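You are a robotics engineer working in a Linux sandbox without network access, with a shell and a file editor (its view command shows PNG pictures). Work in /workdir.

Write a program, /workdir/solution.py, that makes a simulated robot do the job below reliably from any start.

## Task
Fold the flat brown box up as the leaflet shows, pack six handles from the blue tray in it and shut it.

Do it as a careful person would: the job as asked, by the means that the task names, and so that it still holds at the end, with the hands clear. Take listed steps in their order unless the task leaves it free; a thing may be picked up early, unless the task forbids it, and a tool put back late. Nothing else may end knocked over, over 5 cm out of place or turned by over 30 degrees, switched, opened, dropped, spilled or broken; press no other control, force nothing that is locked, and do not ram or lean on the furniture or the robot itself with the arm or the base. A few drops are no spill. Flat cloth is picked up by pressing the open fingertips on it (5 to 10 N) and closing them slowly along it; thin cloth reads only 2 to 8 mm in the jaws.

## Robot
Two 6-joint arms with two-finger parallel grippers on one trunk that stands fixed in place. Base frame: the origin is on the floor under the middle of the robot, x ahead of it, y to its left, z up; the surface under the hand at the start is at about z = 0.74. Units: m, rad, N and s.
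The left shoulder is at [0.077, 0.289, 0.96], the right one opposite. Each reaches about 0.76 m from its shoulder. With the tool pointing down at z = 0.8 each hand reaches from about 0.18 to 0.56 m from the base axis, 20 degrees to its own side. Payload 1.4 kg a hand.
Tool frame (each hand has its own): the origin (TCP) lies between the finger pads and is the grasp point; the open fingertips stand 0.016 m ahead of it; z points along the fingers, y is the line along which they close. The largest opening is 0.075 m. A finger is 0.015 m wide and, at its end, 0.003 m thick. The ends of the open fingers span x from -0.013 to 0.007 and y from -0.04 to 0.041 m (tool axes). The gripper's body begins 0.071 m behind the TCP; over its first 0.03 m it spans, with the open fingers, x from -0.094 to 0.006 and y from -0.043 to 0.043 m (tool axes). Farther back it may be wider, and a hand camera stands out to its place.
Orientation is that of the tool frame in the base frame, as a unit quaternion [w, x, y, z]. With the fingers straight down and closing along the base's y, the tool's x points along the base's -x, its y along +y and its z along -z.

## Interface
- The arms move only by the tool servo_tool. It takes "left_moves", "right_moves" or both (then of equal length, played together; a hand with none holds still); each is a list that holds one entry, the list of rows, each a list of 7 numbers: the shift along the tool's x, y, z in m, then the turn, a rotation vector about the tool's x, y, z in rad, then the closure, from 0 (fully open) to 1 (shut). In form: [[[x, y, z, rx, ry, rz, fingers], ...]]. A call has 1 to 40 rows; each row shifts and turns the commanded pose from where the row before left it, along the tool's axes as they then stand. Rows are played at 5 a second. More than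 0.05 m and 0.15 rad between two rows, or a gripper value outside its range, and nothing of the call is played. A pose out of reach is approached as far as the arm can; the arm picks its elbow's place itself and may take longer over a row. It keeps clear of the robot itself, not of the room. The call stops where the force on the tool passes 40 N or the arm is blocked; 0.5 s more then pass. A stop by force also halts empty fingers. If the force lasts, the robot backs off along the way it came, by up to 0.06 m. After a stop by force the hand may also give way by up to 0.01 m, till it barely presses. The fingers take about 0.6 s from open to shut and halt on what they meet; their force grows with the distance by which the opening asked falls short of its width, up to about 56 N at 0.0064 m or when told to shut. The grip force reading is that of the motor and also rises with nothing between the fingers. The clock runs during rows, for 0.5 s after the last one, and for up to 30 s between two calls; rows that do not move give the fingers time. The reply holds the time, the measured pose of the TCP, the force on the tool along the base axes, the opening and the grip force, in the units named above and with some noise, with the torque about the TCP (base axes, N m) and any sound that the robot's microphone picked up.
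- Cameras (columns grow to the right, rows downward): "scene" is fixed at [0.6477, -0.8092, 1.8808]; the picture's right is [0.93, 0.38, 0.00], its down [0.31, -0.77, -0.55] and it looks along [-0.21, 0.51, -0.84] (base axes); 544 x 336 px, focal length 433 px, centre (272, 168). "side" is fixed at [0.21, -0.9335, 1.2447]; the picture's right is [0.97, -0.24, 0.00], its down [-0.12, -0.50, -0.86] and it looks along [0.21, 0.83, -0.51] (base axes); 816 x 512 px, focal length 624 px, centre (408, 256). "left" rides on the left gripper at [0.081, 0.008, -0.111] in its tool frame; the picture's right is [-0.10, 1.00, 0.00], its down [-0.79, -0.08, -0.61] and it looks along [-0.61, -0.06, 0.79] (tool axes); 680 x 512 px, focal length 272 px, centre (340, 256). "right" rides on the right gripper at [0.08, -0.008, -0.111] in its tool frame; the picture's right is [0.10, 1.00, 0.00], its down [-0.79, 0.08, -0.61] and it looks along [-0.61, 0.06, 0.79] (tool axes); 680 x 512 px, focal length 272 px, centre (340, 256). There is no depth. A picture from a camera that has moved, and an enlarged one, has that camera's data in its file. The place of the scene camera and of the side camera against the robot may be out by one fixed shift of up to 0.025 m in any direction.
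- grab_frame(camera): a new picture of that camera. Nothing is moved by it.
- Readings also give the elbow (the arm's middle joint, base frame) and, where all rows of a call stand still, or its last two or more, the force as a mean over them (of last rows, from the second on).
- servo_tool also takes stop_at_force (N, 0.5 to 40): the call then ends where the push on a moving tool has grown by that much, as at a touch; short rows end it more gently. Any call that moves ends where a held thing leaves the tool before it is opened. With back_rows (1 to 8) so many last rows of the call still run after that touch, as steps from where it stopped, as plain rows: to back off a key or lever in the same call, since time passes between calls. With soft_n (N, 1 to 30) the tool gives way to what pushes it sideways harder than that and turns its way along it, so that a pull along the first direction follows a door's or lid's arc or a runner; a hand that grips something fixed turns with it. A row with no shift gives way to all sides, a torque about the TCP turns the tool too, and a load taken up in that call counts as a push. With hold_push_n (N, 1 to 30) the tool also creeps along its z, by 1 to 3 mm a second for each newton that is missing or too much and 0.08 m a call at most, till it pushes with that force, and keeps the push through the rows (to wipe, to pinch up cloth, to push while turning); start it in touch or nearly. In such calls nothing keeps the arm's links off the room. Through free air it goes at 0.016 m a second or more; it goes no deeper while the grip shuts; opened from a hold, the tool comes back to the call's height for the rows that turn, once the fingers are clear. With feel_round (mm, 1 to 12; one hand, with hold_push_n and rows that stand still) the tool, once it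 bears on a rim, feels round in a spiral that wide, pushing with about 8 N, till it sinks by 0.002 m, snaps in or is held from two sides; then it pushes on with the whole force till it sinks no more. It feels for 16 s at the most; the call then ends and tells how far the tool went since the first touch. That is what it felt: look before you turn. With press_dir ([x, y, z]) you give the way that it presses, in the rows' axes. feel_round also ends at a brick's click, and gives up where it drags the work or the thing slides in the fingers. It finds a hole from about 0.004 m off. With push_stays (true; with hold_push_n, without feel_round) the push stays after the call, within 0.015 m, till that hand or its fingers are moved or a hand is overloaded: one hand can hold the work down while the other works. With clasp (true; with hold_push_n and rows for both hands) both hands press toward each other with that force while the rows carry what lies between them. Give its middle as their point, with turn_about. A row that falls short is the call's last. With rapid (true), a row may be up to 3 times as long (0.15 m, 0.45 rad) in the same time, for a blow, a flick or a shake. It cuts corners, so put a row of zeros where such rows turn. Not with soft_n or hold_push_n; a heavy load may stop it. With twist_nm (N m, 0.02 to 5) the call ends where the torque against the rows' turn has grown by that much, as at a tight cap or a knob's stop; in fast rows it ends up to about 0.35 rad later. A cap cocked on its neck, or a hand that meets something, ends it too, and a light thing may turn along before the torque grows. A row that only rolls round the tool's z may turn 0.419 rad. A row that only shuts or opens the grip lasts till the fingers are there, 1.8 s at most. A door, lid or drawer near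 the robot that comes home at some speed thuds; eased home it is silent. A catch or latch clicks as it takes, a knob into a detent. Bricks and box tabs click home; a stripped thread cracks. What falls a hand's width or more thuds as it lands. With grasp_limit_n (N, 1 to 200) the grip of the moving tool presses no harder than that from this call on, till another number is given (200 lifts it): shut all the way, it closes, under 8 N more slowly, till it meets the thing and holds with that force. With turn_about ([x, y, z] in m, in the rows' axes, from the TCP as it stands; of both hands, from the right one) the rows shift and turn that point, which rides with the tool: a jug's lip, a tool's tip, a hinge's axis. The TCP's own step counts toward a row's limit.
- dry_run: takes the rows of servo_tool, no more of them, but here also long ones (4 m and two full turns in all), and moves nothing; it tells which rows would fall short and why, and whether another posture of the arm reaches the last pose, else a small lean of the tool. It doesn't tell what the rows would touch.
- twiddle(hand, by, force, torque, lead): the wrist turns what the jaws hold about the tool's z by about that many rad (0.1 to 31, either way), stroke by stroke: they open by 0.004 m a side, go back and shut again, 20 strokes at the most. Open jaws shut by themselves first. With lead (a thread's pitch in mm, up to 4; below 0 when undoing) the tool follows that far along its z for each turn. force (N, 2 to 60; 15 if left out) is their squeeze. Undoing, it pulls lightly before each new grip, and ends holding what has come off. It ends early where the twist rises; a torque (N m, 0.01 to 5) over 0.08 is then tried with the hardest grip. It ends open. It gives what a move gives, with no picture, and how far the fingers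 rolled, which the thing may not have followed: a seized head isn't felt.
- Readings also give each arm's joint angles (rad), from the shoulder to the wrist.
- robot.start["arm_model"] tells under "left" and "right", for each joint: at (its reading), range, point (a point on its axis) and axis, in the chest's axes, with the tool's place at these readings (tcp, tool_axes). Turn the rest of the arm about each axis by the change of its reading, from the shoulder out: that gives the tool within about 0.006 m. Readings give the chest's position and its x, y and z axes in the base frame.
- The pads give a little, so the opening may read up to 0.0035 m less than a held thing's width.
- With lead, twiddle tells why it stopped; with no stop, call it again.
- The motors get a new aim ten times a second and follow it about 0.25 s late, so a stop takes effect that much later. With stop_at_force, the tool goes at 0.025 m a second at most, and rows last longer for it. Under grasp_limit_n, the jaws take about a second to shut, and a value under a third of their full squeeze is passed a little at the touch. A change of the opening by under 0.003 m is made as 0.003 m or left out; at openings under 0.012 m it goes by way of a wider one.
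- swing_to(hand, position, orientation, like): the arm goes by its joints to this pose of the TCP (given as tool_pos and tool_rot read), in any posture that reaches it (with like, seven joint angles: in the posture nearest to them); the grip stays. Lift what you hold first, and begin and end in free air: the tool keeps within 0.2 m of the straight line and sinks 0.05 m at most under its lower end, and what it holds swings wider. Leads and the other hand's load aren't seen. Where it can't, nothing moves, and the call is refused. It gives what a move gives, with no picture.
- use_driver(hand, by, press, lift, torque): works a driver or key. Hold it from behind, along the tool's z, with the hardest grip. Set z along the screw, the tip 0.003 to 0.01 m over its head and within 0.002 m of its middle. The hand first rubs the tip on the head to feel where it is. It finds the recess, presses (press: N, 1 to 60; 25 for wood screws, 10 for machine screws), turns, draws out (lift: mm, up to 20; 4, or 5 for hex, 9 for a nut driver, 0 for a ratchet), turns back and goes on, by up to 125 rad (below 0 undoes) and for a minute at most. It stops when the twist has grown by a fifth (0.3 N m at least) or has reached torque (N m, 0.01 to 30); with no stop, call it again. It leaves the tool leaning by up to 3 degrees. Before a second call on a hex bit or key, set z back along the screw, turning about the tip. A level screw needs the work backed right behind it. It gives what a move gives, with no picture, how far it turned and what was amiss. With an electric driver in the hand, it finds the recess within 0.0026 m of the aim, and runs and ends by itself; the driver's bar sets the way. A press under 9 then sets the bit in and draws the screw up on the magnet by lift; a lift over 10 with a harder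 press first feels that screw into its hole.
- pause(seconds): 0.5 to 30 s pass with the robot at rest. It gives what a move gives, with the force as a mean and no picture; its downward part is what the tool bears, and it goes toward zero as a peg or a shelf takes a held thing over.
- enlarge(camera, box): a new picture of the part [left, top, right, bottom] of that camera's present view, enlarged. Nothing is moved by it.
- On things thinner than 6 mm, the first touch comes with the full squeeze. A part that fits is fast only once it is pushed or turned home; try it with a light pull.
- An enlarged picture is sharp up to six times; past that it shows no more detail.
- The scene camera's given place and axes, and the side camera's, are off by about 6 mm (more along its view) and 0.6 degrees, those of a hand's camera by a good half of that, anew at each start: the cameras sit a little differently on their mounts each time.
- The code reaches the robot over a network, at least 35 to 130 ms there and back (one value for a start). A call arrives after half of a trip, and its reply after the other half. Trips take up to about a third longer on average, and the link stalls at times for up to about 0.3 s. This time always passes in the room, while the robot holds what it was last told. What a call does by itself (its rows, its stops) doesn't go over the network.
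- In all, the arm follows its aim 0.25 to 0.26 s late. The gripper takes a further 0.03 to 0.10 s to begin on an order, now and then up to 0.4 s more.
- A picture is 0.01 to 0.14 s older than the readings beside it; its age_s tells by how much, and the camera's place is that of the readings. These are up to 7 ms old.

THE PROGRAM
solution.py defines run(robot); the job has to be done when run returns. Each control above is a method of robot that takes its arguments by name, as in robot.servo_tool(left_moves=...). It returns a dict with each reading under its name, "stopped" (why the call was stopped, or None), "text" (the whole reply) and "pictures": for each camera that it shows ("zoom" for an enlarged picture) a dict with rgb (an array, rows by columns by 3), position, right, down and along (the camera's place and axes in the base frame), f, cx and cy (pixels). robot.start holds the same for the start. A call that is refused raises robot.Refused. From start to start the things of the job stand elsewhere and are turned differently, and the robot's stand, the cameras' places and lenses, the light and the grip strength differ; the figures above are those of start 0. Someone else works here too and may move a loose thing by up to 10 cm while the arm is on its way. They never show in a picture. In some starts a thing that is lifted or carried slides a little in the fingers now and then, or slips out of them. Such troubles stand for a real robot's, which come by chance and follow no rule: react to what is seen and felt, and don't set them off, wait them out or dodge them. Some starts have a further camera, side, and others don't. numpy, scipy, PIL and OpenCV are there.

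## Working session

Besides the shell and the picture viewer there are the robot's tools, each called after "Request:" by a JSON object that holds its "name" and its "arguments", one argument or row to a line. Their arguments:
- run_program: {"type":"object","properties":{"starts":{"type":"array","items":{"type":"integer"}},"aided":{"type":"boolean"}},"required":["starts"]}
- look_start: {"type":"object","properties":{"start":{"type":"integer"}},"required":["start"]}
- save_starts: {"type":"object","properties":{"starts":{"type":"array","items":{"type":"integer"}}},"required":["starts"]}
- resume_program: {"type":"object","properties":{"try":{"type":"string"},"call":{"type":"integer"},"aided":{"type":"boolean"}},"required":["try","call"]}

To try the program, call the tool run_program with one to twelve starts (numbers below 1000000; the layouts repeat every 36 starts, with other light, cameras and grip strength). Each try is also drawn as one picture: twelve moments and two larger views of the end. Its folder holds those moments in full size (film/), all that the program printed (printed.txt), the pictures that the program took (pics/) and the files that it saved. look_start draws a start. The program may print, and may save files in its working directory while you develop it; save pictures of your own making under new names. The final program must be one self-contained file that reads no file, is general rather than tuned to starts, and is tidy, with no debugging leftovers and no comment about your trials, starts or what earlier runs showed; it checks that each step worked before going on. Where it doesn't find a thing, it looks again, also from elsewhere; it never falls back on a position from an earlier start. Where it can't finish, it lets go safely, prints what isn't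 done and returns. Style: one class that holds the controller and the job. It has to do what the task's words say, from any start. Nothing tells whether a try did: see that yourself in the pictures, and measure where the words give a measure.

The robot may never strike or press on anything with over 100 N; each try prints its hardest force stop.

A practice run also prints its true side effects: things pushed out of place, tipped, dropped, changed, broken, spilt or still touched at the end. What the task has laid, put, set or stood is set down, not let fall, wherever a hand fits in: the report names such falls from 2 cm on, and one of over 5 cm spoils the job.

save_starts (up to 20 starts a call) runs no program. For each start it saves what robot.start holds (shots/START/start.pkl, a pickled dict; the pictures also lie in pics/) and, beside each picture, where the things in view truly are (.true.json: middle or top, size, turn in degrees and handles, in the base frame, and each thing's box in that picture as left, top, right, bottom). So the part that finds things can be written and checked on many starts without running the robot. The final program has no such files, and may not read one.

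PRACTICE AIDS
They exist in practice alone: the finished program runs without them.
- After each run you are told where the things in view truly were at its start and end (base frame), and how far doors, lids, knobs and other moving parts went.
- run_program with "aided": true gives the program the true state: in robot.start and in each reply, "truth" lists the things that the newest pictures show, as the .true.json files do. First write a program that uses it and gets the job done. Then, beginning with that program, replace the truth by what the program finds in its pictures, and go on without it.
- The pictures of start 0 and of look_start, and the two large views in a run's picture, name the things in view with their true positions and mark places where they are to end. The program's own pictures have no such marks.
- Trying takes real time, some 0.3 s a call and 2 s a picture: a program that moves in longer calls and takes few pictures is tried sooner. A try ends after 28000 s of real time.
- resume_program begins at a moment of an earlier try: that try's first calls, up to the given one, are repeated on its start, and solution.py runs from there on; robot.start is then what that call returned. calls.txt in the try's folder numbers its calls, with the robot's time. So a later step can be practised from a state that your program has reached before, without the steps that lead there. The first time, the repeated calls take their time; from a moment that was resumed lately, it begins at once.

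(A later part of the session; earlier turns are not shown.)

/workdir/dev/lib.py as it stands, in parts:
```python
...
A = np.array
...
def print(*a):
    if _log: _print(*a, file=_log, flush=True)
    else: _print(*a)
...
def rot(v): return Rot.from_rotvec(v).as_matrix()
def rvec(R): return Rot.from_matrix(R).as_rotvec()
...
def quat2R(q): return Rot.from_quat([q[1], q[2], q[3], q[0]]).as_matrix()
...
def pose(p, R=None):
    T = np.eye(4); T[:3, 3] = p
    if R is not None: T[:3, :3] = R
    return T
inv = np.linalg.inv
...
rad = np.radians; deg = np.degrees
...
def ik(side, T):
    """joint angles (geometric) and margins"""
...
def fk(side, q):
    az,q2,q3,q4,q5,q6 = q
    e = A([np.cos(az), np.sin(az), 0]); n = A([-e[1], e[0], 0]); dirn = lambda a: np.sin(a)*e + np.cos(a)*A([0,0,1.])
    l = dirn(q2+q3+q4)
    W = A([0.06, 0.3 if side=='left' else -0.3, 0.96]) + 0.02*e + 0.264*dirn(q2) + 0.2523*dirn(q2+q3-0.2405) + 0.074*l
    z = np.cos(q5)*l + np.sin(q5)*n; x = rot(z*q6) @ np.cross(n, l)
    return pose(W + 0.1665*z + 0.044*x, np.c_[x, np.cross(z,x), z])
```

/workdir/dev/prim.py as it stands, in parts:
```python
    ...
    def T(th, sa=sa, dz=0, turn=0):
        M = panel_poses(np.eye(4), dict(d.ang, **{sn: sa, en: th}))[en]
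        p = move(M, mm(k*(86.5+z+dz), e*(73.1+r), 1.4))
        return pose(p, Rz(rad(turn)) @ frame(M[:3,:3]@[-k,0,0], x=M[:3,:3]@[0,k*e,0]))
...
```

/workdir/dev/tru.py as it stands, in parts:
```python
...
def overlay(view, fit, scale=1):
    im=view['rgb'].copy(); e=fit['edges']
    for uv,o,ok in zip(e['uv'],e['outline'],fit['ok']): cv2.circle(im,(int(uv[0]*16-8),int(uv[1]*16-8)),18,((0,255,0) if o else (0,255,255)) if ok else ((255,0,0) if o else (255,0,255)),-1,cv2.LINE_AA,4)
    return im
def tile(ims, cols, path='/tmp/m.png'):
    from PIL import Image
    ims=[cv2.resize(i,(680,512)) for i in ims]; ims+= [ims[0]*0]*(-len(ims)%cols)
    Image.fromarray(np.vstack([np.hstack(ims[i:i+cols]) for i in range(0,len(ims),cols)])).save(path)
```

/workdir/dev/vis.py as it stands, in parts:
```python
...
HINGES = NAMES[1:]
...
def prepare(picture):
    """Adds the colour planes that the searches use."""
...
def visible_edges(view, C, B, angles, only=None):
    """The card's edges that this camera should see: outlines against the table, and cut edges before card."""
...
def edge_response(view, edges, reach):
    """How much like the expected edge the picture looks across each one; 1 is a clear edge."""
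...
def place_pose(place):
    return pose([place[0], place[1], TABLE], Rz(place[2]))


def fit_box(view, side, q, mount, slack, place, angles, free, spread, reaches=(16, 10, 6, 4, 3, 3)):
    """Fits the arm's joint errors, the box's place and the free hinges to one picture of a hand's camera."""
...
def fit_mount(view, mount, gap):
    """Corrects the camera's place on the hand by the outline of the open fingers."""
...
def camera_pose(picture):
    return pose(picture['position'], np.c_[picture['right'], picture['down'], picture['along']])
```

Request:
{"name": "run_program", "arguments": {
  "starts": [0,10],
  "aided": true
}}

```text
start 0: the program crashed; ended at 97 s after 68 calls; force stops 3, the hardest at 42 N; side effects: none; picture: runs/023_start0/film.png
truly, at the start (base frame, m): flat brown box middle [0.385, -0.231, 0.741], turned -180.0 degrees; handle middle [0.368, 0.07, 0.757], turned 73.0 degrees; flat brown box inside top [0.385, -0.233, 0.743], turned -180.0 degrees; handle middle [0.399, 0.135, 0.757], turned 63.0 degrees; handle middle [0.445, 0.034, 0.757], turned 62.0 degrees; handle middle [0.476, 0.099, 0.757], turned 70.0 degrees; handle middle [0.553, 0.063, 0.757], turned 59.0 degrees; handle middle [0.522, -0.002, 0.757], turned 69.0 degrees; flat brown box right front ear middle [0.274, -0.13, 0.741], turned to -0.0 degrees (shut 90.0, open 0.0); flat brown box front wall middle [0.384, -0.131, 0.741], turned to -0.0 degrees (shut 90.0, open 0.0); flat brown box wall top middle [0.384, -0.103, 0.741], turned to -0.0 degrees (shut 90.0, open 0.0); flat brown box inner wall middle [0.384, -0.076, 0.741], turned to 0.0 degrees (shut 90.0, open 0.0); flat brown box right side middle [0.274, -0.232, 0.741], turned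 to 0.0 degrees (shut 90.0, open 0.0); blue tray middle [0.46, 0.066, 0.746], turned 65.0 degrees; flat brown box left front ear middle [0.495, -0.128, 0.741], turned to -0.0 degrees (shut 90.0, open 0.0); flat brown box right back ear middle [0.275, -0.332, 0.741], turned to 0.0 degrees (shut 90.0, open 0.0)
truly, at the end (base frame, m): flat brown box middle [0.33, -0.243, 0.741], turned -173.0 degrees; handle middle [0.368, 0.07, 0.757], turned 73.0 degrees; flat brown box inside top [0.33, -0.245, 0.743], turned -173.0 degrees; handle middle [0.399, 0.135, 0.757], turned 63.0 degrees; handle middle [0.445, 0.034, 0.757], turned 62.0 degrees; handle middle [0.476, 0.099, 0.757], turned 70.0 degrees; handle middle [0.553, 0.063, 0.757], turned 59.0 degrees; handle middle [0.522, -0.002, 0.757], turned 69.0 degrees; flat brown box right side middle [0.22, -0.258, 0.742], turned to 0.1 degrees (shut 90.0, open 0.0); flat brown box right front ear middle [0.207, -0.156, 0.742], turned to 0.2 degrees (shut 90.0, open 0.0); flat brown box right back ear middle [0.234, -0.357, 0.742], turned to 0.2 degrees (shut 90.0, open 0.0); flat brown box front wall middle [0.317, -0.143, 0.742], turned to 0.2 degrees (shut 90.0, open 0.0); flat brown box back wall middle [0.343, -0.343, 0.742], turned to 0.0 degrees (shut 90.0, open 0.0); flat brown box wall top middle [0.313, -0.116, 0.742], turned to 0.0 degrees (shut 90.0, open 0.0); flat brown box inner wall middle [0.31, -0.09, 0.742], turned to 0.0 degrees (shut 90.0, open 0.0); flat brown box right lid wing middle [0.257, -0.454, 0.742], turned to 0.0 degrees (shut 90.0, open 0.0)
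truly, parts that move: flat brown box right front ear turns from 90 (shut) to 0 (open) degrees: -0 at the start, -0 to 0.2 on the way, 0.2 at the end; flat brown box front wall turns from 90 (shut) to 0 (open) degrees: -0 at the start, -0 to 0.3 on the way, 0.2 at the end; flat brown box wall top turns from 90 (shut) to 0 (open) degrees: -0 at the start, -0 to -0 on the way, 0 at the end; flat brown box inner wall turns from 90 (shut) to 0 (open) degrees: 0 at the start, 0 to 0 on the way, 0 at the end; flat brown box right side turns from 90 (shut) to 0 (open) degrees: 0 at the start, 0 to 0.1 on the way, 0.1 at the end; flat brown box left front ear turns from 90 (shut) to 0 (open) degrees: -0 at the start, -0 to 0.6 on the way, 0.6 at the end; flat brown box right back ear turns from 90 (shut) to 0 (open) degrees: 0 at the start, 0 to 0.2 on the way, 0.2 at the end; flat brown box left side turns from 90 (shut) to 0 (open) degrees: 0 at the start, -0.3 to 0.4 on the way, 0.4 at the end
Traceback (most recent call last):
  File "solution.py", line 582, in run
    Flap(d, Hf(-86.5,0,180), 48, 1, ['near side']).fold()
    ~~~~~~~~~~~~~~~~~~~~~~~~~~~~~~~~~~~~~~~~~~~~~~~~~~~^^
  File "solution.py", line 563, in fold
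    s.cycle(17,25,0.4)
    ~~~~~~~^^^^^^^^^^^
  File "solution.py", line 547, in cycle
    d.play({h: path+[path[-1]]*int(hold*5)}); s.st('rolled', True)
    ~~~~~~^^^^^^^^^^^^^^^^^^^^^^^^^^^^^^^^^^
  File "solution.py", line 107, in play
    r = s.note(s.r.servo_tool(**args, **kw))
               ~~~~~~~~~~~~~~^^^^^^^^^^^^^^
Refused: row 1 steps farther than a row can; nothing moved

start 10: the program crashed; ended at 71 s after 50 calls; force stops 0; side effects: flat box is still touched; picture: runs/023_start10/film.png
truly, at the start (base frame, m): flat brown box middle [0.405, -0.232, 0.741], turned 171.0 degrees; handle middle [0.522, 0.062, 0.757], turned 88.0 degrees; flat brown box inside top [0.405, -0.234, 0.743], turned 171.0 degrees; handle middle [0.606, 0.052, 0.757], turned 77.0 degrees; handle middle [0.429, 0.0, 0.757], turned 91.0 degrees; handle middle [0.437, 0.072, 0.757], turned 81.0 degrees; handle middle [0.598, -0.019, 0.757], turned 87.0 degrees; handle middle [0.513, -0.01, 0.757], turned 80.0 degrees; flat brown box right front ear middle [0.311, -0.115, 0.741], turned to -0.0 degrees (shut 90.0, open 0.0); flat brown box right side middle [0.296, -0.216, 0.741], turned to 0.0 degrees (shut 90.0, open 0.0); flat brown box inner wall middle [0.428, -0.079, 0.741], turned to 0.0 degrees (shut 90.0, open 0.0); blue tray middle [0.517, 0.026, 0.746], turned 83.0 degrees; flat brown box front wall middle [0.42, -0.133, 0.741], turned to -0.0 degrees (shut 90.0, open 0.0); flat brown box wall top middle [0.424, -0.106, 0.741], turned to -0.0 degrees (shut 90.0, open 0.0); flat brown box right back ear middle [0.281, -0.315, 0.741], turned to 0.0 degrees (shut 90.0, open 0.0); flat brown box back wall middle [0.39, -0.332, 0.741],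 turned to -0.0 degrees (shut 90.0, open 0.0)
truly, at the end (base frame, m): flat brown box middle [0.346, -0.232, 0.741], turned 176.0 degrees; handle middle [0.522, 0.062, 0.757], turned 88.0 degrees; flat brown box inside top [0.346, -0.234, 0.743], turned 176.0 degrees; handle middle [0.606, 0.052, 0.757], turned 77.0 degrees; handle middle [0.429, 0.0, 0.757], turned 91.0 degrees; handle middle [0.437, 0.072, 0.757], turned 81.0 degrees; handle middle [0.598, -0.019, 0.757], turned 87.0 degrees; handle middle [0.513, -0.01, 0.757], turned 80.0 degrees; flat brown box right side middle [0.236, -0.224, 0.741], turned to 0.0 degrees (shut 90.0, open 0.0); flat brown box right back ear middle [0.229, -0.324, 0.742], turned to 0.0 degrees (shut 90.0, open 0.0); flat brown box right front ear middle [0.243, -0.122, 0.742], turned to 0.1 degrees (shut 90.0, open 0.0); flat brown box front wall middle [0.353, -0.131, 0.742], turned to -0.0 degrees (shut 90.0, open 0.0); flat brown box back wall middle [0.339, -0.332, 0.741], turned to 0.0 degrees (shut 90.0, open 0.0); flat brown box wall top middle [0.355, -0.104, 0.742], turned to 0.0 degrees (shut 90.0, open 0.0); flat brown box inner wall middle [0.357, -0.077, 0.742], turned to -0.0 degrees (shut 90.0, open 0.0); flat brown box left side middle [0.437, -0.238, 0.765], turned to 79.1 degrees (shut 90.0, open 0.0)
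truly, parts that move: flat brown box right front ear turns from 90 (shut) to 0 (open) degrees: -0 at the start, -0 to 0.1 on the way, 0.1 at the end; flat brown box right side turns from 90 (shut) to 0 (open) degrees: 0 at the start, 0 to 0.1 on the way, 0 at the end; flat brown box inner wall turns from 90 (shut) to 0 (open) degrees: 0 at the start, 0 to 0 on the way, -0 at the end; flat brown box front wall turns from 90 (shut) to 0 (open) degrees: -0 at the start, -0 to 0.1 on the way, -0 at the end; flat brown box wall top turns from 90 (shut) to 0 (open) degrees: -0 at the start, -0 to -0 on the way, 0 at the end; flat brown box right back ear turns from 90 (shut) to 0 (open) degrees: 0 at the start, 0 to 0 on the way, 0 at the end; flat brown box back wall turns from 90 (shut) to 0 (open) degrees: -0 at the start, -0 to 0.2 on the way, 0 at the end; flat brown box left front ear turns from 90 (shut) to 0 (open) degrees: -0 at the start, -3.3 to -0 on the way, -1 at the end
Traceback (most recent call last):
  File "solution.py", line 582, in run
    Flap(d, Hf(-86.5,0,180), 48, 1, ['near side']).fold()
    ~~~~~~~~~~~~~~~~~~~~~~~~~~~~~~~~~~~~~~~~~~~~~~~~~~~^^
  File "solution.py", line 563, in fold
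    s.cycle(17,25,0.4)
    ~~~~~~~^^^^^^^^^^^
  File "solution.py", line 547, in cycle
    d.play({h: path+[path[-1]]*int(hold*5)}); s.st('rolled', True)
    ~~~~~~^^^^^^^^^^^^^^^^^^^^^^^^^^^^^^^^^^
  File "solution.py", line 107, in play
    r = s.note(s.r.servo_tool(**args, **kw))
               ~~~~~~~~~~~~~~^^^^^^^^^^^^^^
Refused: row 1 steps farther than a row can; nothing moved
```

```bash
cd /workdir; for r in $(ls -d runs/* | tail -2); do echo $r; ls -l --time-style=full-iso $r/log.txt $r/pics/000_scene.png | cut -c30-; cat $r/log.txt | sed 's/tip \[.*\] F/F/; s/box \[/[/'; done
```

```text
runs/023_start0
79 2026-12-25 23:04:10.155356926 +0000 runs/023_start0/log.txt
06 1970-01-01 00:00:00.000000000 +0000 runs/023_start0/pics/000_scene.png
mount right 72
look right share 0.79 good 102 slack [ 0.1 -0.4 -0.6  2.2 -3.2 -0.7]
press  in [-16.   4.] out [58.  1.] roll -3 r t10 F [-7. -0. 28.] gap 74.0 g 0 [0.385, -0.231, 0.741] -180.0 0 
shut   in [-6.  1.] out [56. -0.] roll -1 r t11 F [-2.  0. 26.] gap 61.3 g 2 [0.386, -0.231, 0.741] -180.0 0 
NOTE ['stopped in row 8 (right hand): the arm was blocked (hand on something outside); the commanded pose is now the measured one']
rolled in [ 1. 13.] out [49. 39.] roll 29 r t14 F [ 5.  0. 25.] gap 54.5 g 0 [0.388, -0.232, 0.741] -180.0 0 
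look right share 0.74 good 98 slack [ 0.2 -0.3 -0.9  2.4 -3.7 -1.3]
off    in [-20.  41.] out [54. 33.] roll -6 r t17 F [-4. -1.  1.] gap 74.5 g 0 [0.378, -0.233, 0.741] -178.0 0 
NOTE ['stopped in row 1 (right hand): the force on the tool passed its limit at 40 N (the readings are from after the stop); the commanded pose is now the measured one']
press  in [-24.   7.] out [49.  2.] roll -4 r t22 F [-7. -1. 29.] gap 73.4 g 0 [0.373, -0.235, 0.742] -178.0 0 
shut   in [-15.   4.] out [47.  1.] roll -3 r t24 F [-3. -0. 28.] gap 62.4 g 0 [0.373, -0.235, 0.742] -178.0 0 
NOTE ['stopped in row 20 (right hand): the arm was blocked (hand on something outside); the commanded pose is now the measured one']
rolled in [-6. 15.] out [35. 47.] roll 38 r t29 F [ 4.  1. 26.] gap 52.4 g 0 [0.373, -0.235, 0.741] -178.0 0 
look right share 0.68 good 66 slack [ 0.4 -0.1 -1.1  2.2 -3.4 -1.1]
off    in [-17.  37.] out [57. 27.] roll -8 r t33 F [-2. -0.  1.] gap 74.8 g 0 [0.362, -0.235, 0.741] -176.0 0 
press  in [-27.   1.] out [47. -5.] roll -5 r t37 F [-4. -1. 31.] gap 73.7 g 0 [0.362, -0.235, 0.741] -176.0 0 
shut   in [-19.  -2.] out [44. -6.] roll -4 r t38 F [-2. -0. 30.] gap 63.2 g 0 [0.362, -0.235, 0.741] -176.0 0 
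NOTE ['stopped in row 20 (right hand): the arm was blocked (hand on something outside); the commanded pose is now the measured one']
rolled in [-5. 14.] out [40. 48.] roll 38 r t44 F [ 6. -1. 26.] gap 55.9 g 0 [0.362, -0.236, 0.741] -176.0 0 
NOTE ['stopped in row 4 (right hand): the arm was blocked (hand on something outside); the commanded pose is now the measured one']
look right share 0.72 good 69 slack [ 0.5  0.2 -1.3  2.3 -3.5 -0.8]
off    in [-23.  41.] out [52. 33.] roll -6 r t48 F [-1.  0.  0.] gap 75.1 g 0 [0.353, -0.237, 0.741] -175.0 0 
NOTE ['stopped in row 1 (right hand): the force on the tool passed its limit at 40 N (the readings are from after the stop); the commanded pose is now the measured one']
press  in [-27.   5.] out [47. -0.] roll -4 r t52 F [-6. -0. 30.] gap 74.0 g 0 [0.349, -0.238, 0.742] -175.0 0 
shut   in [-17.   3.] out [46. -1.] roll -3 r t53 F [-5.  1. 28.] gap 63.2 g 0 [0.349, -0.238, 0.742] -175.0 0 
NOTE ['stopped in row 20 (right hand): the arm was blocked (hand on something outside); the commanded pose is now the measured one']
rolled in [-9. 13.] out [36. 47.] roll 38 r t58 F [ 2.  1. 29.] gap 56.2 g 0 [0.349, -0.238, 0.741] -175.0 0 
look right share 0.71 good 68 slack [ 0.5  0.4 -1.5  2.3 -3.6 -0.6]
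off    in [-22.  37.] out [52. 27.] roll -8 r t62 F [-1. -1. -0.] gap 75.1 g 0 [0.342, -0.24, 0.741] -174.0 0 
press  in [-30.  -2.] out [44. -5.] roll -2 r t66 F [-5.  1. 31.] gap 74.2 g 0 [0.332, -0.243, 0.742] -173.0 0 
half   in [-35.  -2.] out [23. 21.] roll 22 r t69 F [ 5.  1. 30.] gap 61.6 g 0 [0.332, -0.243, 0.741] -173.0 0 
NOTE ['stopped in row 28 (right hand): the arm was blocked (hand on something outside); the commanded pose is now the measured one']
over   in [-19.  12.] out [-2. 24.] roll 36 r t76 F [ 2.  1. 33.] gap 21.9 g 0 [0.332, -0.243, 0.741] -173.0 0 
look right share 0.74 good 69 slack [ 0.8  0.5 -1.4  2.4 -3.6 -1. ]
off    in [-22.  45.] out [53. 39.] roll -5 r t79 F [-1.  1. -0.] gap 74.8 g 0 [0.329, -0.244, 0.742] -172.0 0 
press  in [-42.  -4.] out [32.  5.] roll 7 r t84 F [ 3.  0. 32.] gap 74.5 g 0 [0.329, -0.243, 0.741] -172.0 0 
half   in [-46.  -2.] out [ 9. 19.] roll 21 r t86 F [ 3.  1. 36.] gap 58.3 g 0 [0.329, -0.243, 0.741] -172.0 0 
NOTE ['stopped in row 6 (right hand): the force on the tool passed its limit at 42 N (the readings are from after the stop); the commanded pose is now the measured one']
over   in [-26.  13.] out [ 2. 30.] roll 32 r t88 F [0. 1. 3.] gap 33.5 g 0 [0.33, -0.243, 0.741] -173.0 0 
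look right share 0.82 good 73 slack [ 0.9  0.7 -1.6  3.1 -4.2  0.3]
off    in [-45.  44.] out [30. 52.] roll 6 r t91 F [-2.  0.  0.] gap 75.1 g 0 [0.33, -0.243, 0.741] -173.0 0 
NOTE ["right hand out of reach, approached as far as the arm can: row 5 (row 5: the arm would meet the robot's body; short by 0.024 m and 0.017 rad)"]
look right share 0.39 good 36 slack [ 0.9  0.9 -1.5  3.3 -4.3  0.8]
NOTE ["right hand out of reach, approached as far as the arm can: row 1 (row 1: the arm would meet the robot's body; short by 0.036 m and 0.14 rad)"]
NOTE ["right hand out of reach, approached as far as the arm can: row 1 (row 1: the arm would meet the robot's body; short by 0.021 m and 0.07 rad)"]
NOTE ["right hand out of reach, approached as far as the arm can: row 1 (row 1: the arm would meet the robot's body; short by 0.012 m and 0.035 rad)"]
press  in [-19.  47.] out [56. 53.] roll 5 r t96 F [ 2. -1. -1.] gap 75.1 g 0 [0.33, -0.243, 0.741] -173.0 0 
NOTE ["right hand out of reach, approached as far as the arm can: row 1 (row 1: the arm would meet the robot's body; short by 0.025 m and 0.035 rad)"]
shut   in [-12.  47.] out [49. 52.] roll 5 r t97 F [-2. -1.  0.] gap 61.3 g 0 [0.33, -0.243, 0.741] -173.0 0 
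runs/023_start10
09 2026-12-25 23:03:43.211356926 +0000 runs/023_start10/log.txt
06 1970-01-01 00:00:00.000000000 +0000 runs/023_start10/pics/000_scene.png
mount right 66
look right share 0.75 good 82 slack [ 0.7  0.2  0.5 -1.7 -0.2  0. ]
press  in [-17.  -4.] out [58. -8.] roll -4 r t9 F [-2. -1. 26.] gap 75.0 g 0 [0.405, -0.232, 0.741] 171.0 0 
shut   in [-18.  -4.] out [46. -8.] roll -4 r t10 F [ 1.  0. 25.] gap 65.0 g 15 [0.405, -0.232, 0.741] 171.0 0 
rolled in [-23.  -8.] out [32. 16.] roll 23 r t12 F [ 4. -0. 23.] gap 60.0 g 8 [0.405, -0.232, 0.741] 171.0 0 fs=38
look right share 0.75 good 85 slack [ 1.1 -0.   0.9 -1.9 -0.6  0.2]
off    in [-17.  53.] out [57. 49.] roll -3 r t16 F [-1. -1. -0.] gap 74.1 g 0 [0.404, -0.233, 0.742] 171.0 0 fs=14
press  in [-20.  -3.] out [54. -8.] roll -3 r t20 F [-1.  0. 27.] gap 74.3 g 1 [0.404, -0.233, 0.741] 171.0 0 fs=14
shut   in [-22.  -4.] out [44. -8.] roll -4 r t21 F [ 2.  1. 25.] gap 66.1 g 14 [0.405, -0.233, 0.741] 171.0 0 fs=14
NOTE ['stopped in row 20 (right hand): the arm was blocked (hand on something outside); the commanded pose is now the measured one']
rolled in [-13.   1.] out [30. 32.] roll 36 r t26 F [ 5. -0. 22.] gap 53.4 g 0 [0.4, -0.233, 0.741] 172.0 0 fs=35
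look right share 0.67 good 78 slack [ 1.3 -0.5  1.  -1.9 -1.4  0.1]
off    in [-20.  48.] out [55. 40.] roll -6 r t30 F [-1. -1.  0.] gap 75.0 g 0 [0.394, -0.232, 0.742] 172.0 0 fs=35
press  in [-43.  -0.] out [32. -4.] roll -3 r t34 F [-0. -0. 30.] gap 75.0 g 0 [0.387, -0.232, 0.741] 173.0 0 fs=33
half   in [-51.  -7.] out [ 6. 15.] roll 21 r t37 F [ 4. -1. 26.] gap 61.2 g 0 [0.387, -0.232, 0.741] 173.0 0 fs=75
NOTE ['stopped in row 28 (right hand): the arm was blocked (hand on something outside); the commanded pose is now the measured one']
over   in [-31.   7.] out [-7. 24.] roll 35 r t44 F [ 4. -2. 27.] gap 29.3 g 1 [0.364, -0.233, 0.741] 175.0 0 fs=85
look right share 0.64 good 68 slack [ 1.4 -0.7  1.2 -2.  -1.5  0.3]
off    in [-12.  47.] out [63. 41.] roll -5 r t47 F [-2. -1. -0.] gap 75.0 g 0 [0.358, -0.232, 0.742] 175.0 0 fs=70
press  in [-60.  -4.] out [14.  7.] roll 8 r t52 F [ 2. -2. 29.] gap 74.3 g 0 [0.348, -0.233, 0.741] 176.0 0 fs=58
half   in [-63.  -6.] out [-18.  13.] roll 23 r t54 F [ 4. -4. 26.] gap 49.0 g 0 [0.348, -0.233, 0.741] 176.0 0 fs=103
over   in [-63.  -6.] out [-37.   7.] roll 28 r t61 F [ 5. -3. 27.] gap 30.0 g 0 [0.348, -0.233, 0.741] 176.0 0 fs=136 ffe=-3 fbe=-3
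look right share 0.70 good 76 slack [ 1.2 -1.1  1.3 -1.5 -1.  -0.2]
off    in [-49.  51.] out [26. 60.] roll 7 r t64 F [-1.  0.  0.] gap 75.0 g 0 [0.348, -0.233, 0.741] 176.0 0 fs=79
look right share 0.93 good 45 slack [ 1.2 -1.5  1.1 -1.8 -1.2 -0.4]
NOTE ["right hand out of reach, approached as far as the arm can: row 1 (row 1: the arm would meet the robot's body; short by 0.014 m and 0.017 rad)"]
NOTE ["right hand out of reach, approached as far as the arm can: row 3 (row 3: the arm would meet the robot's body; short by 0.007 m and 0.035 rad)"]
press  in [-16.   3.] out [59. -0.] roll -3 r t69 F [-2.  1.  8.] gap 74.9 g 0 [0.348, -0.233, 0.741] 176.0 0 fs=79
NOTE ["right hand out of reach, approached as far as the arm can: row 1 (row 1: the arm would meet the robot's body; short by 0.02 m and 0.087 rad)"]
shut   in [-13.   4.] out [50. -0.] roll -4 r t70 F [2. 1. 7.] gap 63.1 g 0 [0.346, -0.232, 0.741] 176.0 0 fs=79
```

```bash
cd /workdir; ls runs/023_start0/pics | grep right.png | tr '\n' ' '; ls runs/023_start10/pics | grep right.png | tr '\n' ' '; cat > dev/off.py <<'E'
import sys, json
sys.path.insert(0,'/workdir/dev')
__name__='lib'
for f in ('lib','vis','tru'): exec(open('/workdir/dev/%s.py'%f).read())
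from PIL import Image
def load(png):
    c = {k:(np.array(v) if isinstance(v,list) else v) for k,v in json.load(open(png[:-4]+'.json')).items()}
    c['rgb'] = np.array(Image.open(png).convert('RGB')); return c
def nominal(start, h):
    s = pickle.load(open('/workdir/shots/%s/start.pkl'%start,'rb'))
    return inv(pose(s[h+'_tool_pos'], quat2R(s[h+'_tool_rot']))) @ camera_pose(s['pictures'][h])
E
cat > /tmp/t.py <<'E'
exec(open('/workdir/dev/off.py').read())
import glob
ims=[]
for st,pl in ((0,[0.385,-0.231,0]),(10,[0.405,-0.232,rad(-9)])):
    p=sorted(glob.glob('/workdir/runs/023_start%d/pics/*_right.png'%st))[1]; c=load(p); v=prepare(c); N=nominal(st,'right')
    M=camera_pose(c)@inv(N); q=ik('right',M)['q']; m,n=fit_mount(v,N,0.075); print(st, c['f'], 'mount shift', (m-N)[:3,3]*1000, deg(rvec(N[:3,:3].T@m[:3,:3])), n)
    for sp in ([.5,.5,.5,2,2,2],[1,1,1,4,4,4]):
      for reaches in ((16,10,6,4,3,3),(40,30,24,16,10,6,4,3,3)):
        f=fit_box(v,'right',q,m,np.zeros(6),A(pl),{n:0. for n in HINGES},[],np.r_[rad(sp),.0005,.0005,.005],reaches)
        print(f['share'],f['good'],deg(f['slack']),f['place'])
        if sp[0]==.5: ims.append(overlay(v,f))
tile(ims,2)
E
python3 /tmp/t.py
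```

```text
000_right.png 005_right.png 016_right.png 027_right.png 038_right.png 049_right.png 062_right.png 075_right.png 077_right.png 000_right.png 005_right.png 016_right.png 027_right.png 039_right.png 051_right.png 054_right.png 0 272.2 mount shift [-4.1388  2.2775  0.7433] [0.0992 0.1446 0.2858] 70
0.7743434883670187 101.2591182001928 [ 0.0284 -0.4084 -0.609   2.4251 -3.327  -0.7915] [ 0.3848 -0.231   0.0001]
0.7743434816113446 101.25911386068283 [ 0.0284 -0.4084 -0.609   2.4251 -3.327  -0.7915] [ 0.3848 -0.231   0.0001]
0.7796535195839313 101.46060500197316 [ 0.1646 -0.0508 -1.0944  2.7377 -3.3718 -0.6887] [ 0.3849 -0.231   0.0001]
0.7796535237661594 101.46060684186446 [ 0.1646 -0.0508 -1.0944  2.7377 -3.3718 -0.6887] [ 0.3849 -0.231   0.0001]
10 272.2 mount shift [-0.8393  0.8927 -0.6549] [-0.1644  0.2069  0.1293] 67
0.684634829750143 76.1880226148086 [ 0.7532  0.1338  0.7069 -2.0709 -0.228   0.1679] [ 0.4053 -0.232  -0.1585]
0.6846348332835502 76.18802493212819 [ 0.7532  0.1338  0.7069 -2.0709 -0.228   0.1679] [ 0.4053 -0.232  -0.1585]
0.7131698871497665 78.72700464130517 [ 0.9927 -0.471   1.4883 -2.5039 -0.7303  0.265 ] [ 0.4052 -0.232  -0.1577]
0.7131699206620995 78.72701110321947 [ 0.9927 -0.471   1.4883 -2.5039 -0.7303  0.265 ] [ 0.4052 -0.232  -0.1577]
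```

View /tmp/m.png

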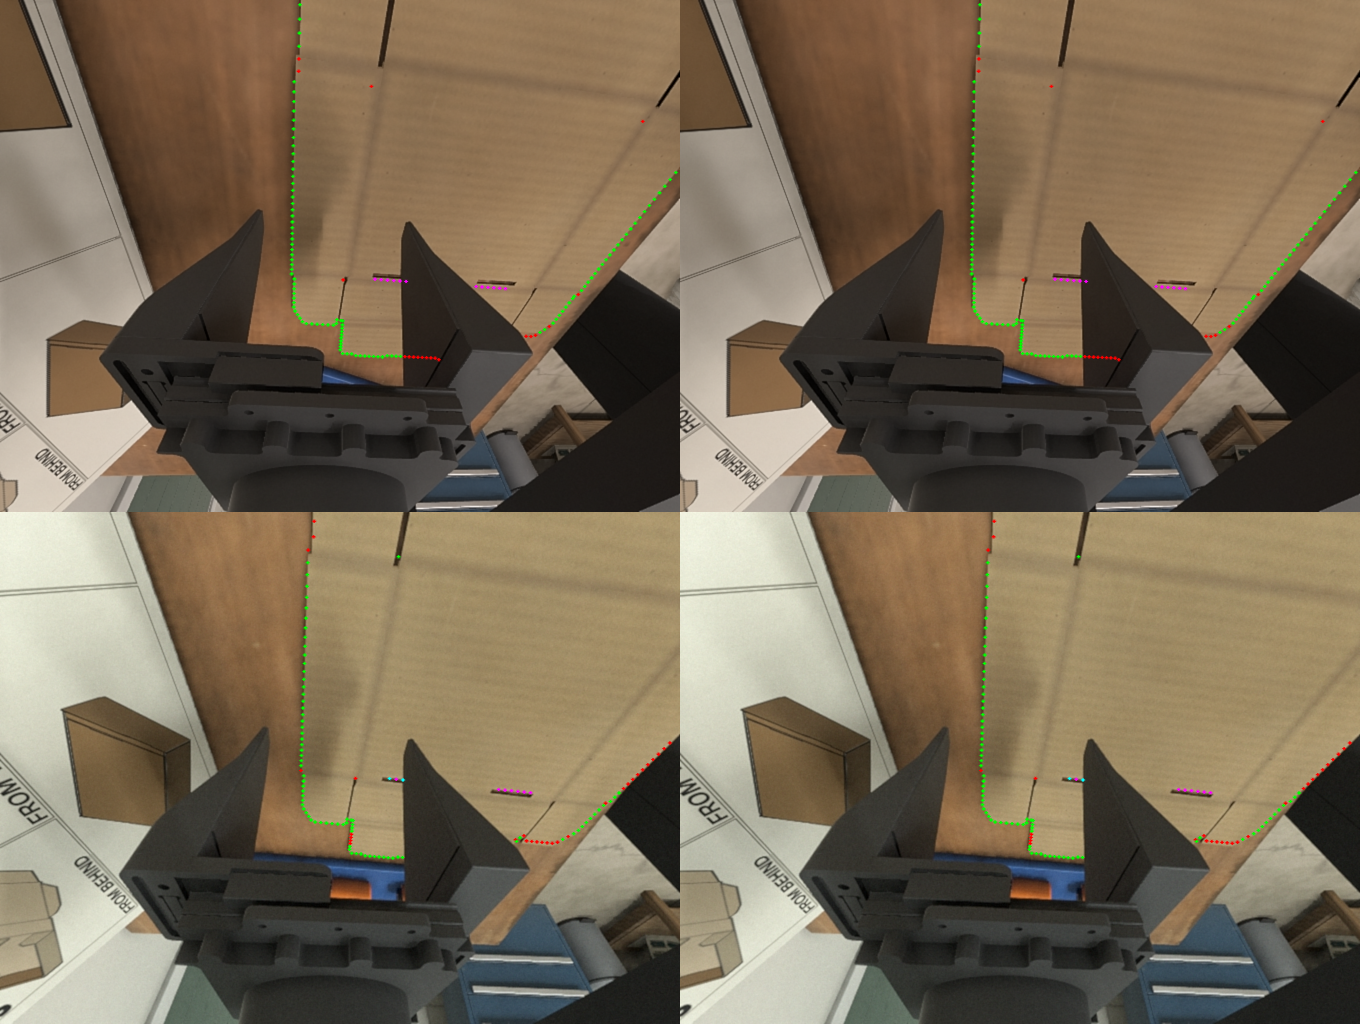

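```bash
cd /workdir; python3 - <<'E'
import json,glob,numpy as np
for s in range(20):
    T={}
    for f in glob.glob('shots/%d/pics/*.true.json'%s):
        for t in json.load(open(f))['things']: T[t['name']]=t
    b=T['flat brown box']; c=np.array(b['centre'][:2]); y=np.radians(b['yaw']-180); R=np.array([[np.cos(y),-np.sin(y)],[np.sin(y),np.cos(y)]])
    fs=[(k,json.load(open('shots/%d/pics/000_%s.json'%(s,k)))['f']) for k in ('left','right','scene')]
    print(s,b['size'],T.get('flat brown box inside',{}).get('size'),[(k[15:],np.round(R.T@(np.array(T[k]['centre'][:2])-c)*1000)) for k in ('flat brown box inner wall','flat brown box right side') if k in T], T['handle']['size'], T['blue tray']['size'], fs, len(glob.glob('shots/%d/pics/*side.png'%s)))
E
```

```text
0 [0.173, 0.153, 0.003] [0.146, 0.116] [('inner wall', array([ -1., 155.])), ('right side', array([-111.,   -1.]))] [0.028, 0.052, 0.028] [0.16, 0.26, 0.013] [('left', 272.2), ('right', 272.2), ('scene', 432.8)] 1Traceback (most recent call last):
  File "<stdin>", line 8, in <module>
KeyError: 'blue tray'
```

```bash
cd /workdir; python3 - <<'E'
import json,glob,numpy as np
for s in range(20):
    T={}
    for f in glob.glob('shots/%d/pics/*.true.json'%s):
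        for t in json.load(open(f))['things']: T[t['name']]=t
    b=T['flat brown box']; c=np.array(b['centre'][:2]); y=np.radians(b['yaw']-180); R=np.array([[np.cos(y),-np.sin(y)],[np.sin(y),np.cos(y)]])
    fs=[json.load(open('shots/%d/pics/000_%s.json'%(s,k)))['f'] for k in ('left','right','scene')]
    print(s,b['size'],T.get('flat brown box inside',{}).get('size'),[(k[15:],np.round(R.T@(np.array(T[k]['centre'][:2])-c)*1000)) for k in ('flat brown box inner wall','flat brown box right side') if k in T], [(k,t['size']) for k,t in T.items() if 'box' not in k], fs, len(glob.glob('shots/%d/pics/*side.png'%s)))
E
```

```text
0 [0.173, 0.153, 0.003] [0.146, 0.116] [('inner wall', array([ -1., 155.])), ('right side', array([-111.,   -1.]))] [('handle', [0.028, 0.052, 0.028]), ('blue tray', [0.16, 0.26, 0.013])] [272.2, 272.2, 432.8] 1
1 [0.173, 0.153, 0.003] [0.146, 0.116] [('inner wall', array([ -1., 155.])), ('right side', array([-110.,   -1.]))] [('handle', [0.028, 0.052, 0.028])] [272.2, 272.2, 363.5] 1
2 [0.173, 0.153, 0.003] [0.146, 0.116] [('right side', array([-111.,   -1.]))] [('handle', [0.028, 0.052, 0.028])] [272.2, 272.2, 461.6] 1
3 [0.173, 0.153, 0.003] [0.146, 0.116] [('inner wall', array([ -1., 155.])), ('right side', array([-110.,   -1.]))] [('handle', [0.028, 0.052, 0.028])] [272.2, 272.2, 392.6] 1
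4 [0.173, 0.153, 0.003] [0.146, 0.116] [('inner wall', array([ -0., 156.])), ('right side', array([-110.,   -0.]))] [('handle', [0.028, 0.052, 0.028]), ('blue tray', [0.16, 0.26, 0.013])] [272.2, 272.2, 331.1] 1
5 [0.173, 0.153, 0.003] [0.146, 0.116] [('inner wall', array([  0., 155.])), ('right side', array([-111.,    0.]))] [('handle', [0.028, 0.052, 0.028])] [272.2, 272.2, 445.1] 1
6 [0.173, 0.153, 0.003] [0.146, 0.116] [('inner wall', array([ -1., 156.])), ('right side', array([-111.,    0.]))] [('handle', [0.028, 0.052, 0.028])] [272.2, 272.2, 461.6] 1
7 [0.173, 0.153, 0.003] [0.146, 0.116] [('inner wall', array([  0., 156.])), ('right side', array([-111.,    1.]))] [('handle', [0.028, 0.052, 0.028]), ('blue tray', [0.16, 0.26, 0.013])] [272.2, 272.2, 461.6] 1
8 [0.173, 0.153, 0.003] [0.146, 0.116] [('inner wall', array([ -1., 155.])), ('right side', array([-111.,   -1.]))] [('handle', [0.028, 0.052, 0.028])] [272.2, 272.2, 461.6] 1
9 [0.173, 0.153, 0.003] [0.146, 0.116] [('inner wall', array([  0., 155.])), ('right side', array([-111.,   -0.]))] [('handle', [0.028, 0.052, 0.028])] [272.2, 272.2, 310.0] 1
10 [0.173, 0.153, 0.003] [0.146, 0.116] [('inner wall', array([ -1., 155.])), ('right side', array([-110.,   -1.]))] [('handle', [0.028, 0.052, 0.028]), ('blue tray', [0.16, 0.26, 0.013])] [272.2, 272.2, 367.1] 1
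11 [0.173, 0.153, 0.003] [0.146, 0.116] [('inner wall', array([ -1., 155.])), ('right side', array([-110.,   -0.]))] [('handle', [0.028, 0.052, 0.028])] [272.2, 272.2, 416.9] 1
12 [0.173, 0.153, 0.003] [0.146, 0.116] [('inner wall', array([  1., 155.])), ('right side', array([-111.,    1.]))] [('handle', [0.028, 0.052, 0.028]), ('blue tray', [0.16, 0.26, 0.013])] [272.2, 272.2, 418.3] 1
13 [0.173, 0.153, 0.003] [0.146, 0.116] [('inner wall', array([ -1., 155.])), ('right side', array([-111.,   -1.]))] [('handle', [0.028, 0.052, 0.028]), ('blue tray', [0.16, 0.26, 0.013])] [272.2, 272.2, 381.1] 1
14 [0.173, 0.153, 0.003] [0.146, 0.116] [('inner wall', array([ -0., 155.])), ('right side', array([-111.,    0.]))] [('handle', [0.028, 0.052, 0.028])] [272.2, 272.2, 461.6] 1
15 [0.173, 0.153, 0.003] [0.146, 0.116] [('inner wall', array([ -1., 155.])), ('right side', array([-111.,   -1.]))] [('handle', [0.028, 0.052, 0.028]), ('blue tray', [0.16, 0.26, 0.013])] [272.2, 272.2, 341.5] 1
16 [0.173, 0.153, 0.003] [0.146, 0.116] [('inner wall', array([  0., 155.])), ('right side', array([-110.,   -1.]))] [('handle', [0.028, 0.052, 0.028]), ('blue tray', [0.16, 0.26, 0.013])] [272.2, 272.2, 461.6] 1
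17 [0.173, 0.153, 0.003] [0.146, 0.116] [('inner wall', array([ -1., 155.])), ('right side', array([-110.,   -0.]))] [('handle', [0.028, 0.052, 0.028])] [272.2, 272.2, 313.2] 1
18 [0.173, 0.153, 0.003] [0.146, 0.116] [('inner wall', array([  1., 154.])), ('right side', array([-110.,   -0.]))] [('handle', [0.028, 0.052, 0.028]), ('blue tray', [0.16, 0.26, 0.013])] [272.2, 272.2, 395.5] 1
19 [0.173, 0.153, 0.003] [0.146, 0.116] [('inner wall', array([  0., 155.])), ('right side', array([-110.,    0.]))] [('handle', [0.028, 0.052, 0.028]), ('blue tray', [0.16, 0.26, 0.013])] [272.2, 272.2, 443.4] 1
```

```bash
cd /workdir; cat > /tmp/t.py <<'E'
exec(open('/workdir/dev/off.py').read())
import glob
from scipy.optimize import least_squares
def pixels(view, C, points):
    local = (A(points) - C[:3, 3]) @ C[:3, :3]
    n = local[..., :2] / np.maximum(local[..., 2:], 1e-3)
    r2 = np.minimum(np.sum(n*n,-1,keepdims=True),3)
    return n*(1+view.get('k',0)*r2) * view['f'] + [view['cx'], view['cy']]
def freefit(v, C0, B, use):
    ang={n:0. for n in HINGES}; x=np.zeros(10)
    sp=np.r_[[.02]*3,[.1]*3, np.where(use,[.1,.1,10,10],1e-6)]
    def mk(x): return dict(v,f=v['f']*(1+x[6]),k=x[7],cx=v['cx']+x[8],cy=v['cy']+x[9]), pose(C0[:3,3]+x[:3], C0[:3,:3]@rot(x[3:6]))
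    for reach in (12,10,8,6,4,3,3):
        w,C=mk(x); e,_=visible_edges(w,C,B,ang); off,res=edge_response(w,e,reach)
        j=(np.minimum(res,1)+.1*res-.2*abs(off)/reach).argmax(1); rows=np.arange(len(j)); j=np.clip(j,1,len(off)-2)
        for _ in range(3): j=np.clip(j+(res[rows,j+1]>res[rows,j])-(res[rows,j-1]>res[rows,j]),1,len(off)-2)
        ok=res[rows,j]>.5; tgt=e['uv']+off[j][:,None]*e['out']
        def r(y):
            w,C=mk(y*sp); return np.r_[np.sum((pixels(w,C,e['point'])-tgt)*e['out'],1)[ok], y*.5]
        o=least_squares(r,x/sp,loss='cauchy',f_scale=max(.7,reach/3)); x=o.x*sp
    m=o.fun[:ok.sum()]; good=np.zeros(len(ok),bool); good[ok]=abs(m)<1.2
    return x, good.sum(), len(ok), np.median(abs(m)), dict(edges=e,ok=good)
ims=[]
for st,pl in ((0,[0.385,-0.231,0]),(10,[0.405,-0.232,rad(-9)])):
    p=sorted(glob.glob('/workdir/runs/023_start%d/pics/*_right.png'%st))[1]; c=load(p); v=prepare(c); N=nominal(st,'right')
    M=camera_pose(c)@inv(N); q=ik('right',M)['q']; m,n=fit_mount(v,N,0.075)
    f=fit_box(v,'right',q,m,np.zeros(6),A(pl),{n:0. for n in HINGES},[],np.r_[rad([.5,.5,.5,2,2,2]),.0005,.0005,.005])
    C0=fk('right',q+f['slack'])@m
    for use in ([0,0,0,0],[1,0,0,0],[0,1,0,0],[1,1,0,0],[1,1,1,1]):
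        x,g,n,med,ff=freefit(v,C0,place_pose(pl),A(use,bool)); print(st,use,np.round(x[:3]*1000,1),np.round(deg(x[3:6]),1),x[6:],g,n,round(med,2))
        if use in ([0,0,0,0],[1,1,0,0]): ims.append(overlay(v,ff))
tile(ims,2)
E
python3 /tmp/t.py
```

```text
0 [0, 0, 0, 0] [ 6.2  9.8 -6. ] [0.3 1.5 0.7] [-0.  0.  0.  0.] 125 138 0.05
0 [1, 0, 0, 0] [ 6.  11.2 -6.6] [0.4 1.5 0.6] [-0.0061  0.      0.      0.    ] 126 138 0.08
0 [0, 1, 0, 0] [ 6.8  9.8 -1.7] [0.9 1.7 0.9] [0.     0.0242 0.     0.    ] 125 137 0.04
0 [1, 1, 0, 0] [7.3 5.1 1.8] [0.5 1.7 1. ] [0.0212 0.0278 0.     0.    ] 126 138 0.06
0 [1, 1, 1, 1] [7.5 4.1 3. ] [0.3 1.8 0.9] [0.0282 0.0308 0.6595 0.7782] 126 139 0.04
10 [0, 0, 0, 0] [-6.4 -3.2  6.1] [ 0.4 -1.2 -0.8] [-0. -0.  0.  0.] 108 118 0.04
10 [1, 0, 0, 0] [-4.1  8.8 -4.4] [ 1.1 -0.9 -0.9] [-0.0634  0.      0.      0.    ] 106 111 0.45
10 [0, 1, 0, 0] [-6.4 -3.   5.7] [ 0.3 -1.2 -0.9] [-0.     -0.0028  0.      0.    ] 107 119 0.03
10 [1, 1, 0, 0] [-4.1  8.7 -4.1] [ 1.2 -0.9 -0.9] [-0.0639  0.0023  0.      0.    ] 106 111 0.45
10 [1, 1, 1, 1] [-3.  11.3 -7.6] [ 0.8 -3.7 -0.8] [ -0.0803  -0.0367 -13.3428   1.6337] 107 122 0.13
```

View /tmp/m.png

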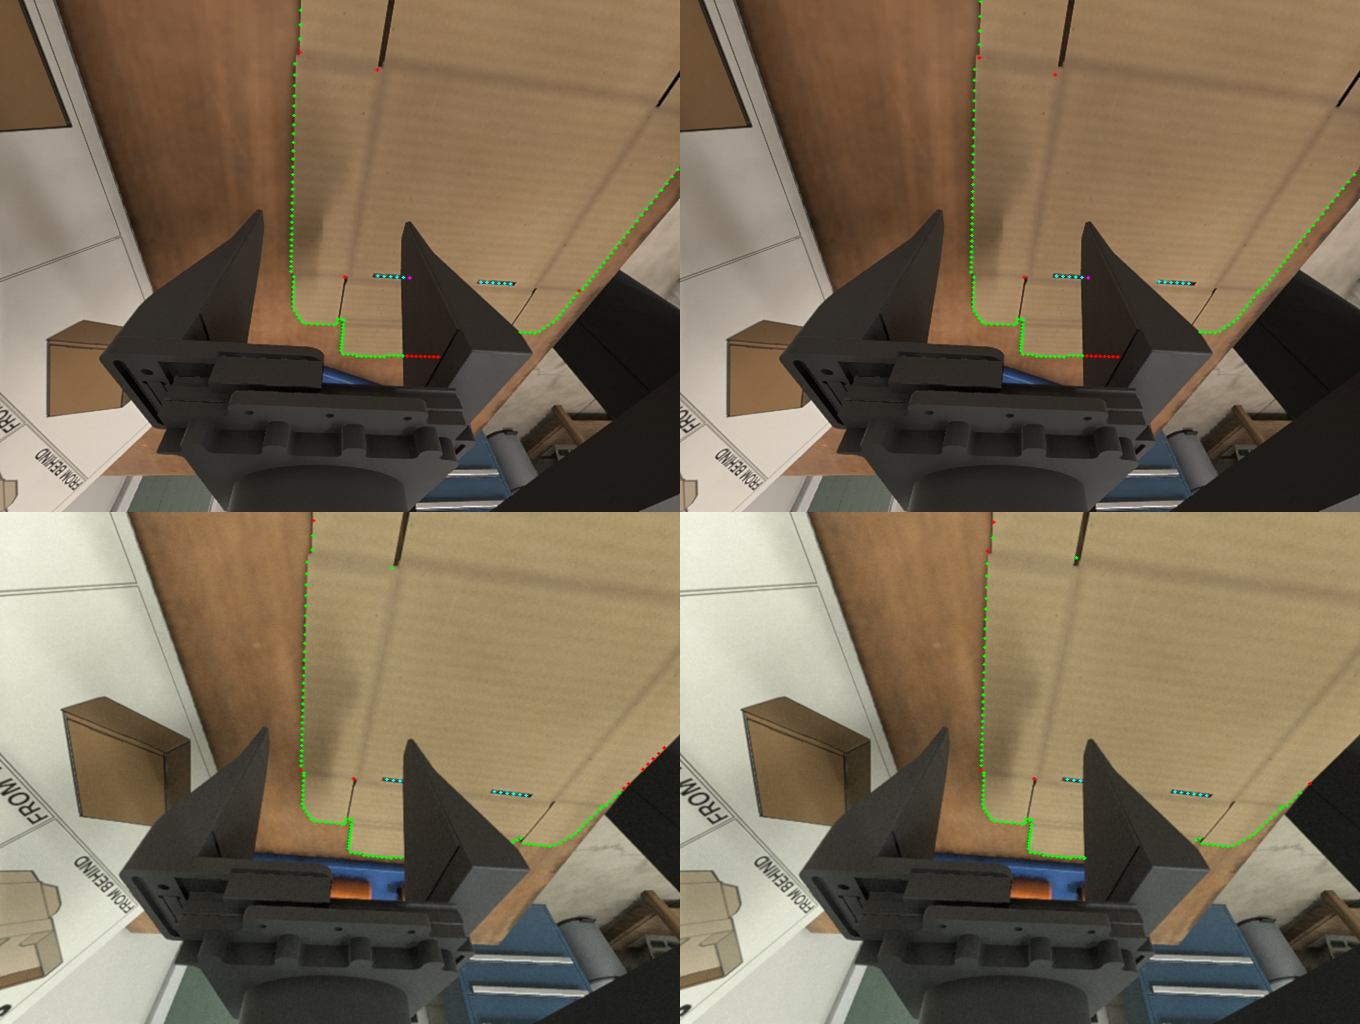

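```bash
cd /workdir; python3 - <<'E'
s=open('/tmp/t.py').read()
s=s[:s.index('ims=[]')]
open('/tmp/ff.py','w').write(s)
E
cat > /tmp/t.py <<'E'
exec(open('/tmp/ff.py').read())
for st,pl in ((0,[0.385,-0.231,0]),(10,[0.405,-0.232,rad(-9)])):
    p=sorted(glob.glob('/workdir/runs/023_start%d/pics/*_right.png'%st))[1]; c=load(p); v=prepare(c); N=nominal(st,'right')
    M=camera_pose(c)@inv(N); q=ik('right',M)['q']; m,n=fit_mount(v,N,0.075)
    f=fit_box(v,'right',q,m,np.zeros(6),A(pl),{n:0. for n in HINGES},[],np.r_[rad([.5,.5,.5,2,2,2]),.0005,.0005,.005])
    C0=fk('right',q+f['slack'])@m
    x,g,n,med,ff=freefit(v,C0,place_pose(pl),A([0,0,0,0],bool)); C=pose(C0[:3,3]+x[:3], C0[:3,:3]@rot(x[3:6]))
    T=C@inv(m); print(st,'q',q,'tool err mm',(T-M)[:3,3]*1000,'deg',deg(rvec(T[:3,:3]@M[:3,:3].T)),'dq',deg(ik('right',T)['q']-q), 'reach', ik('right',M)['reach'], ik('right',T)['reach'])
    W=lambda T: T[:3,3]-0.1665*T[:3,2]-0.044*T[:3,0]; print('   wrist err', (W(T)-W(M))*1000)
    print('   fk check', (fk('right',q)-M)[:3,3]*1000)
E
python3 /tmp/t.py
```

```text
0 q [ 0.258   0.8216  1.3628  0.96    0.0018 -1.3127] tool err mm [ 0.352  -1.5855  2.413 ] deg [-4.0045  2.1135  1.22  ] dq [ 1.0422  2.8408 -4.9017  5.1578 -3.3062 -0.0815] reach 0.07912821493682293 0.0677861192408622
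   wrist err [ 5.3831  9.9962 -1.1736]
   fk check [0.0002 0.0012 0.0046]
10 q [ 0.2117  0.9018  1.2065  1.0342 -0.0012 -1.2057] tool err mm [0.0366 2.2297 1.5247] deg [-0.3844 -2.6547  0.5213] dq [ 0.6216 -2.6456  4.5777 -4.442  -0.9519  0.0774] reach 0.05903066919309785 0.06896623322892598
   wrist err [-8.082   3.3792  1.3599]
   fk check [-0.0003 -0.0004 -0.0058]
```

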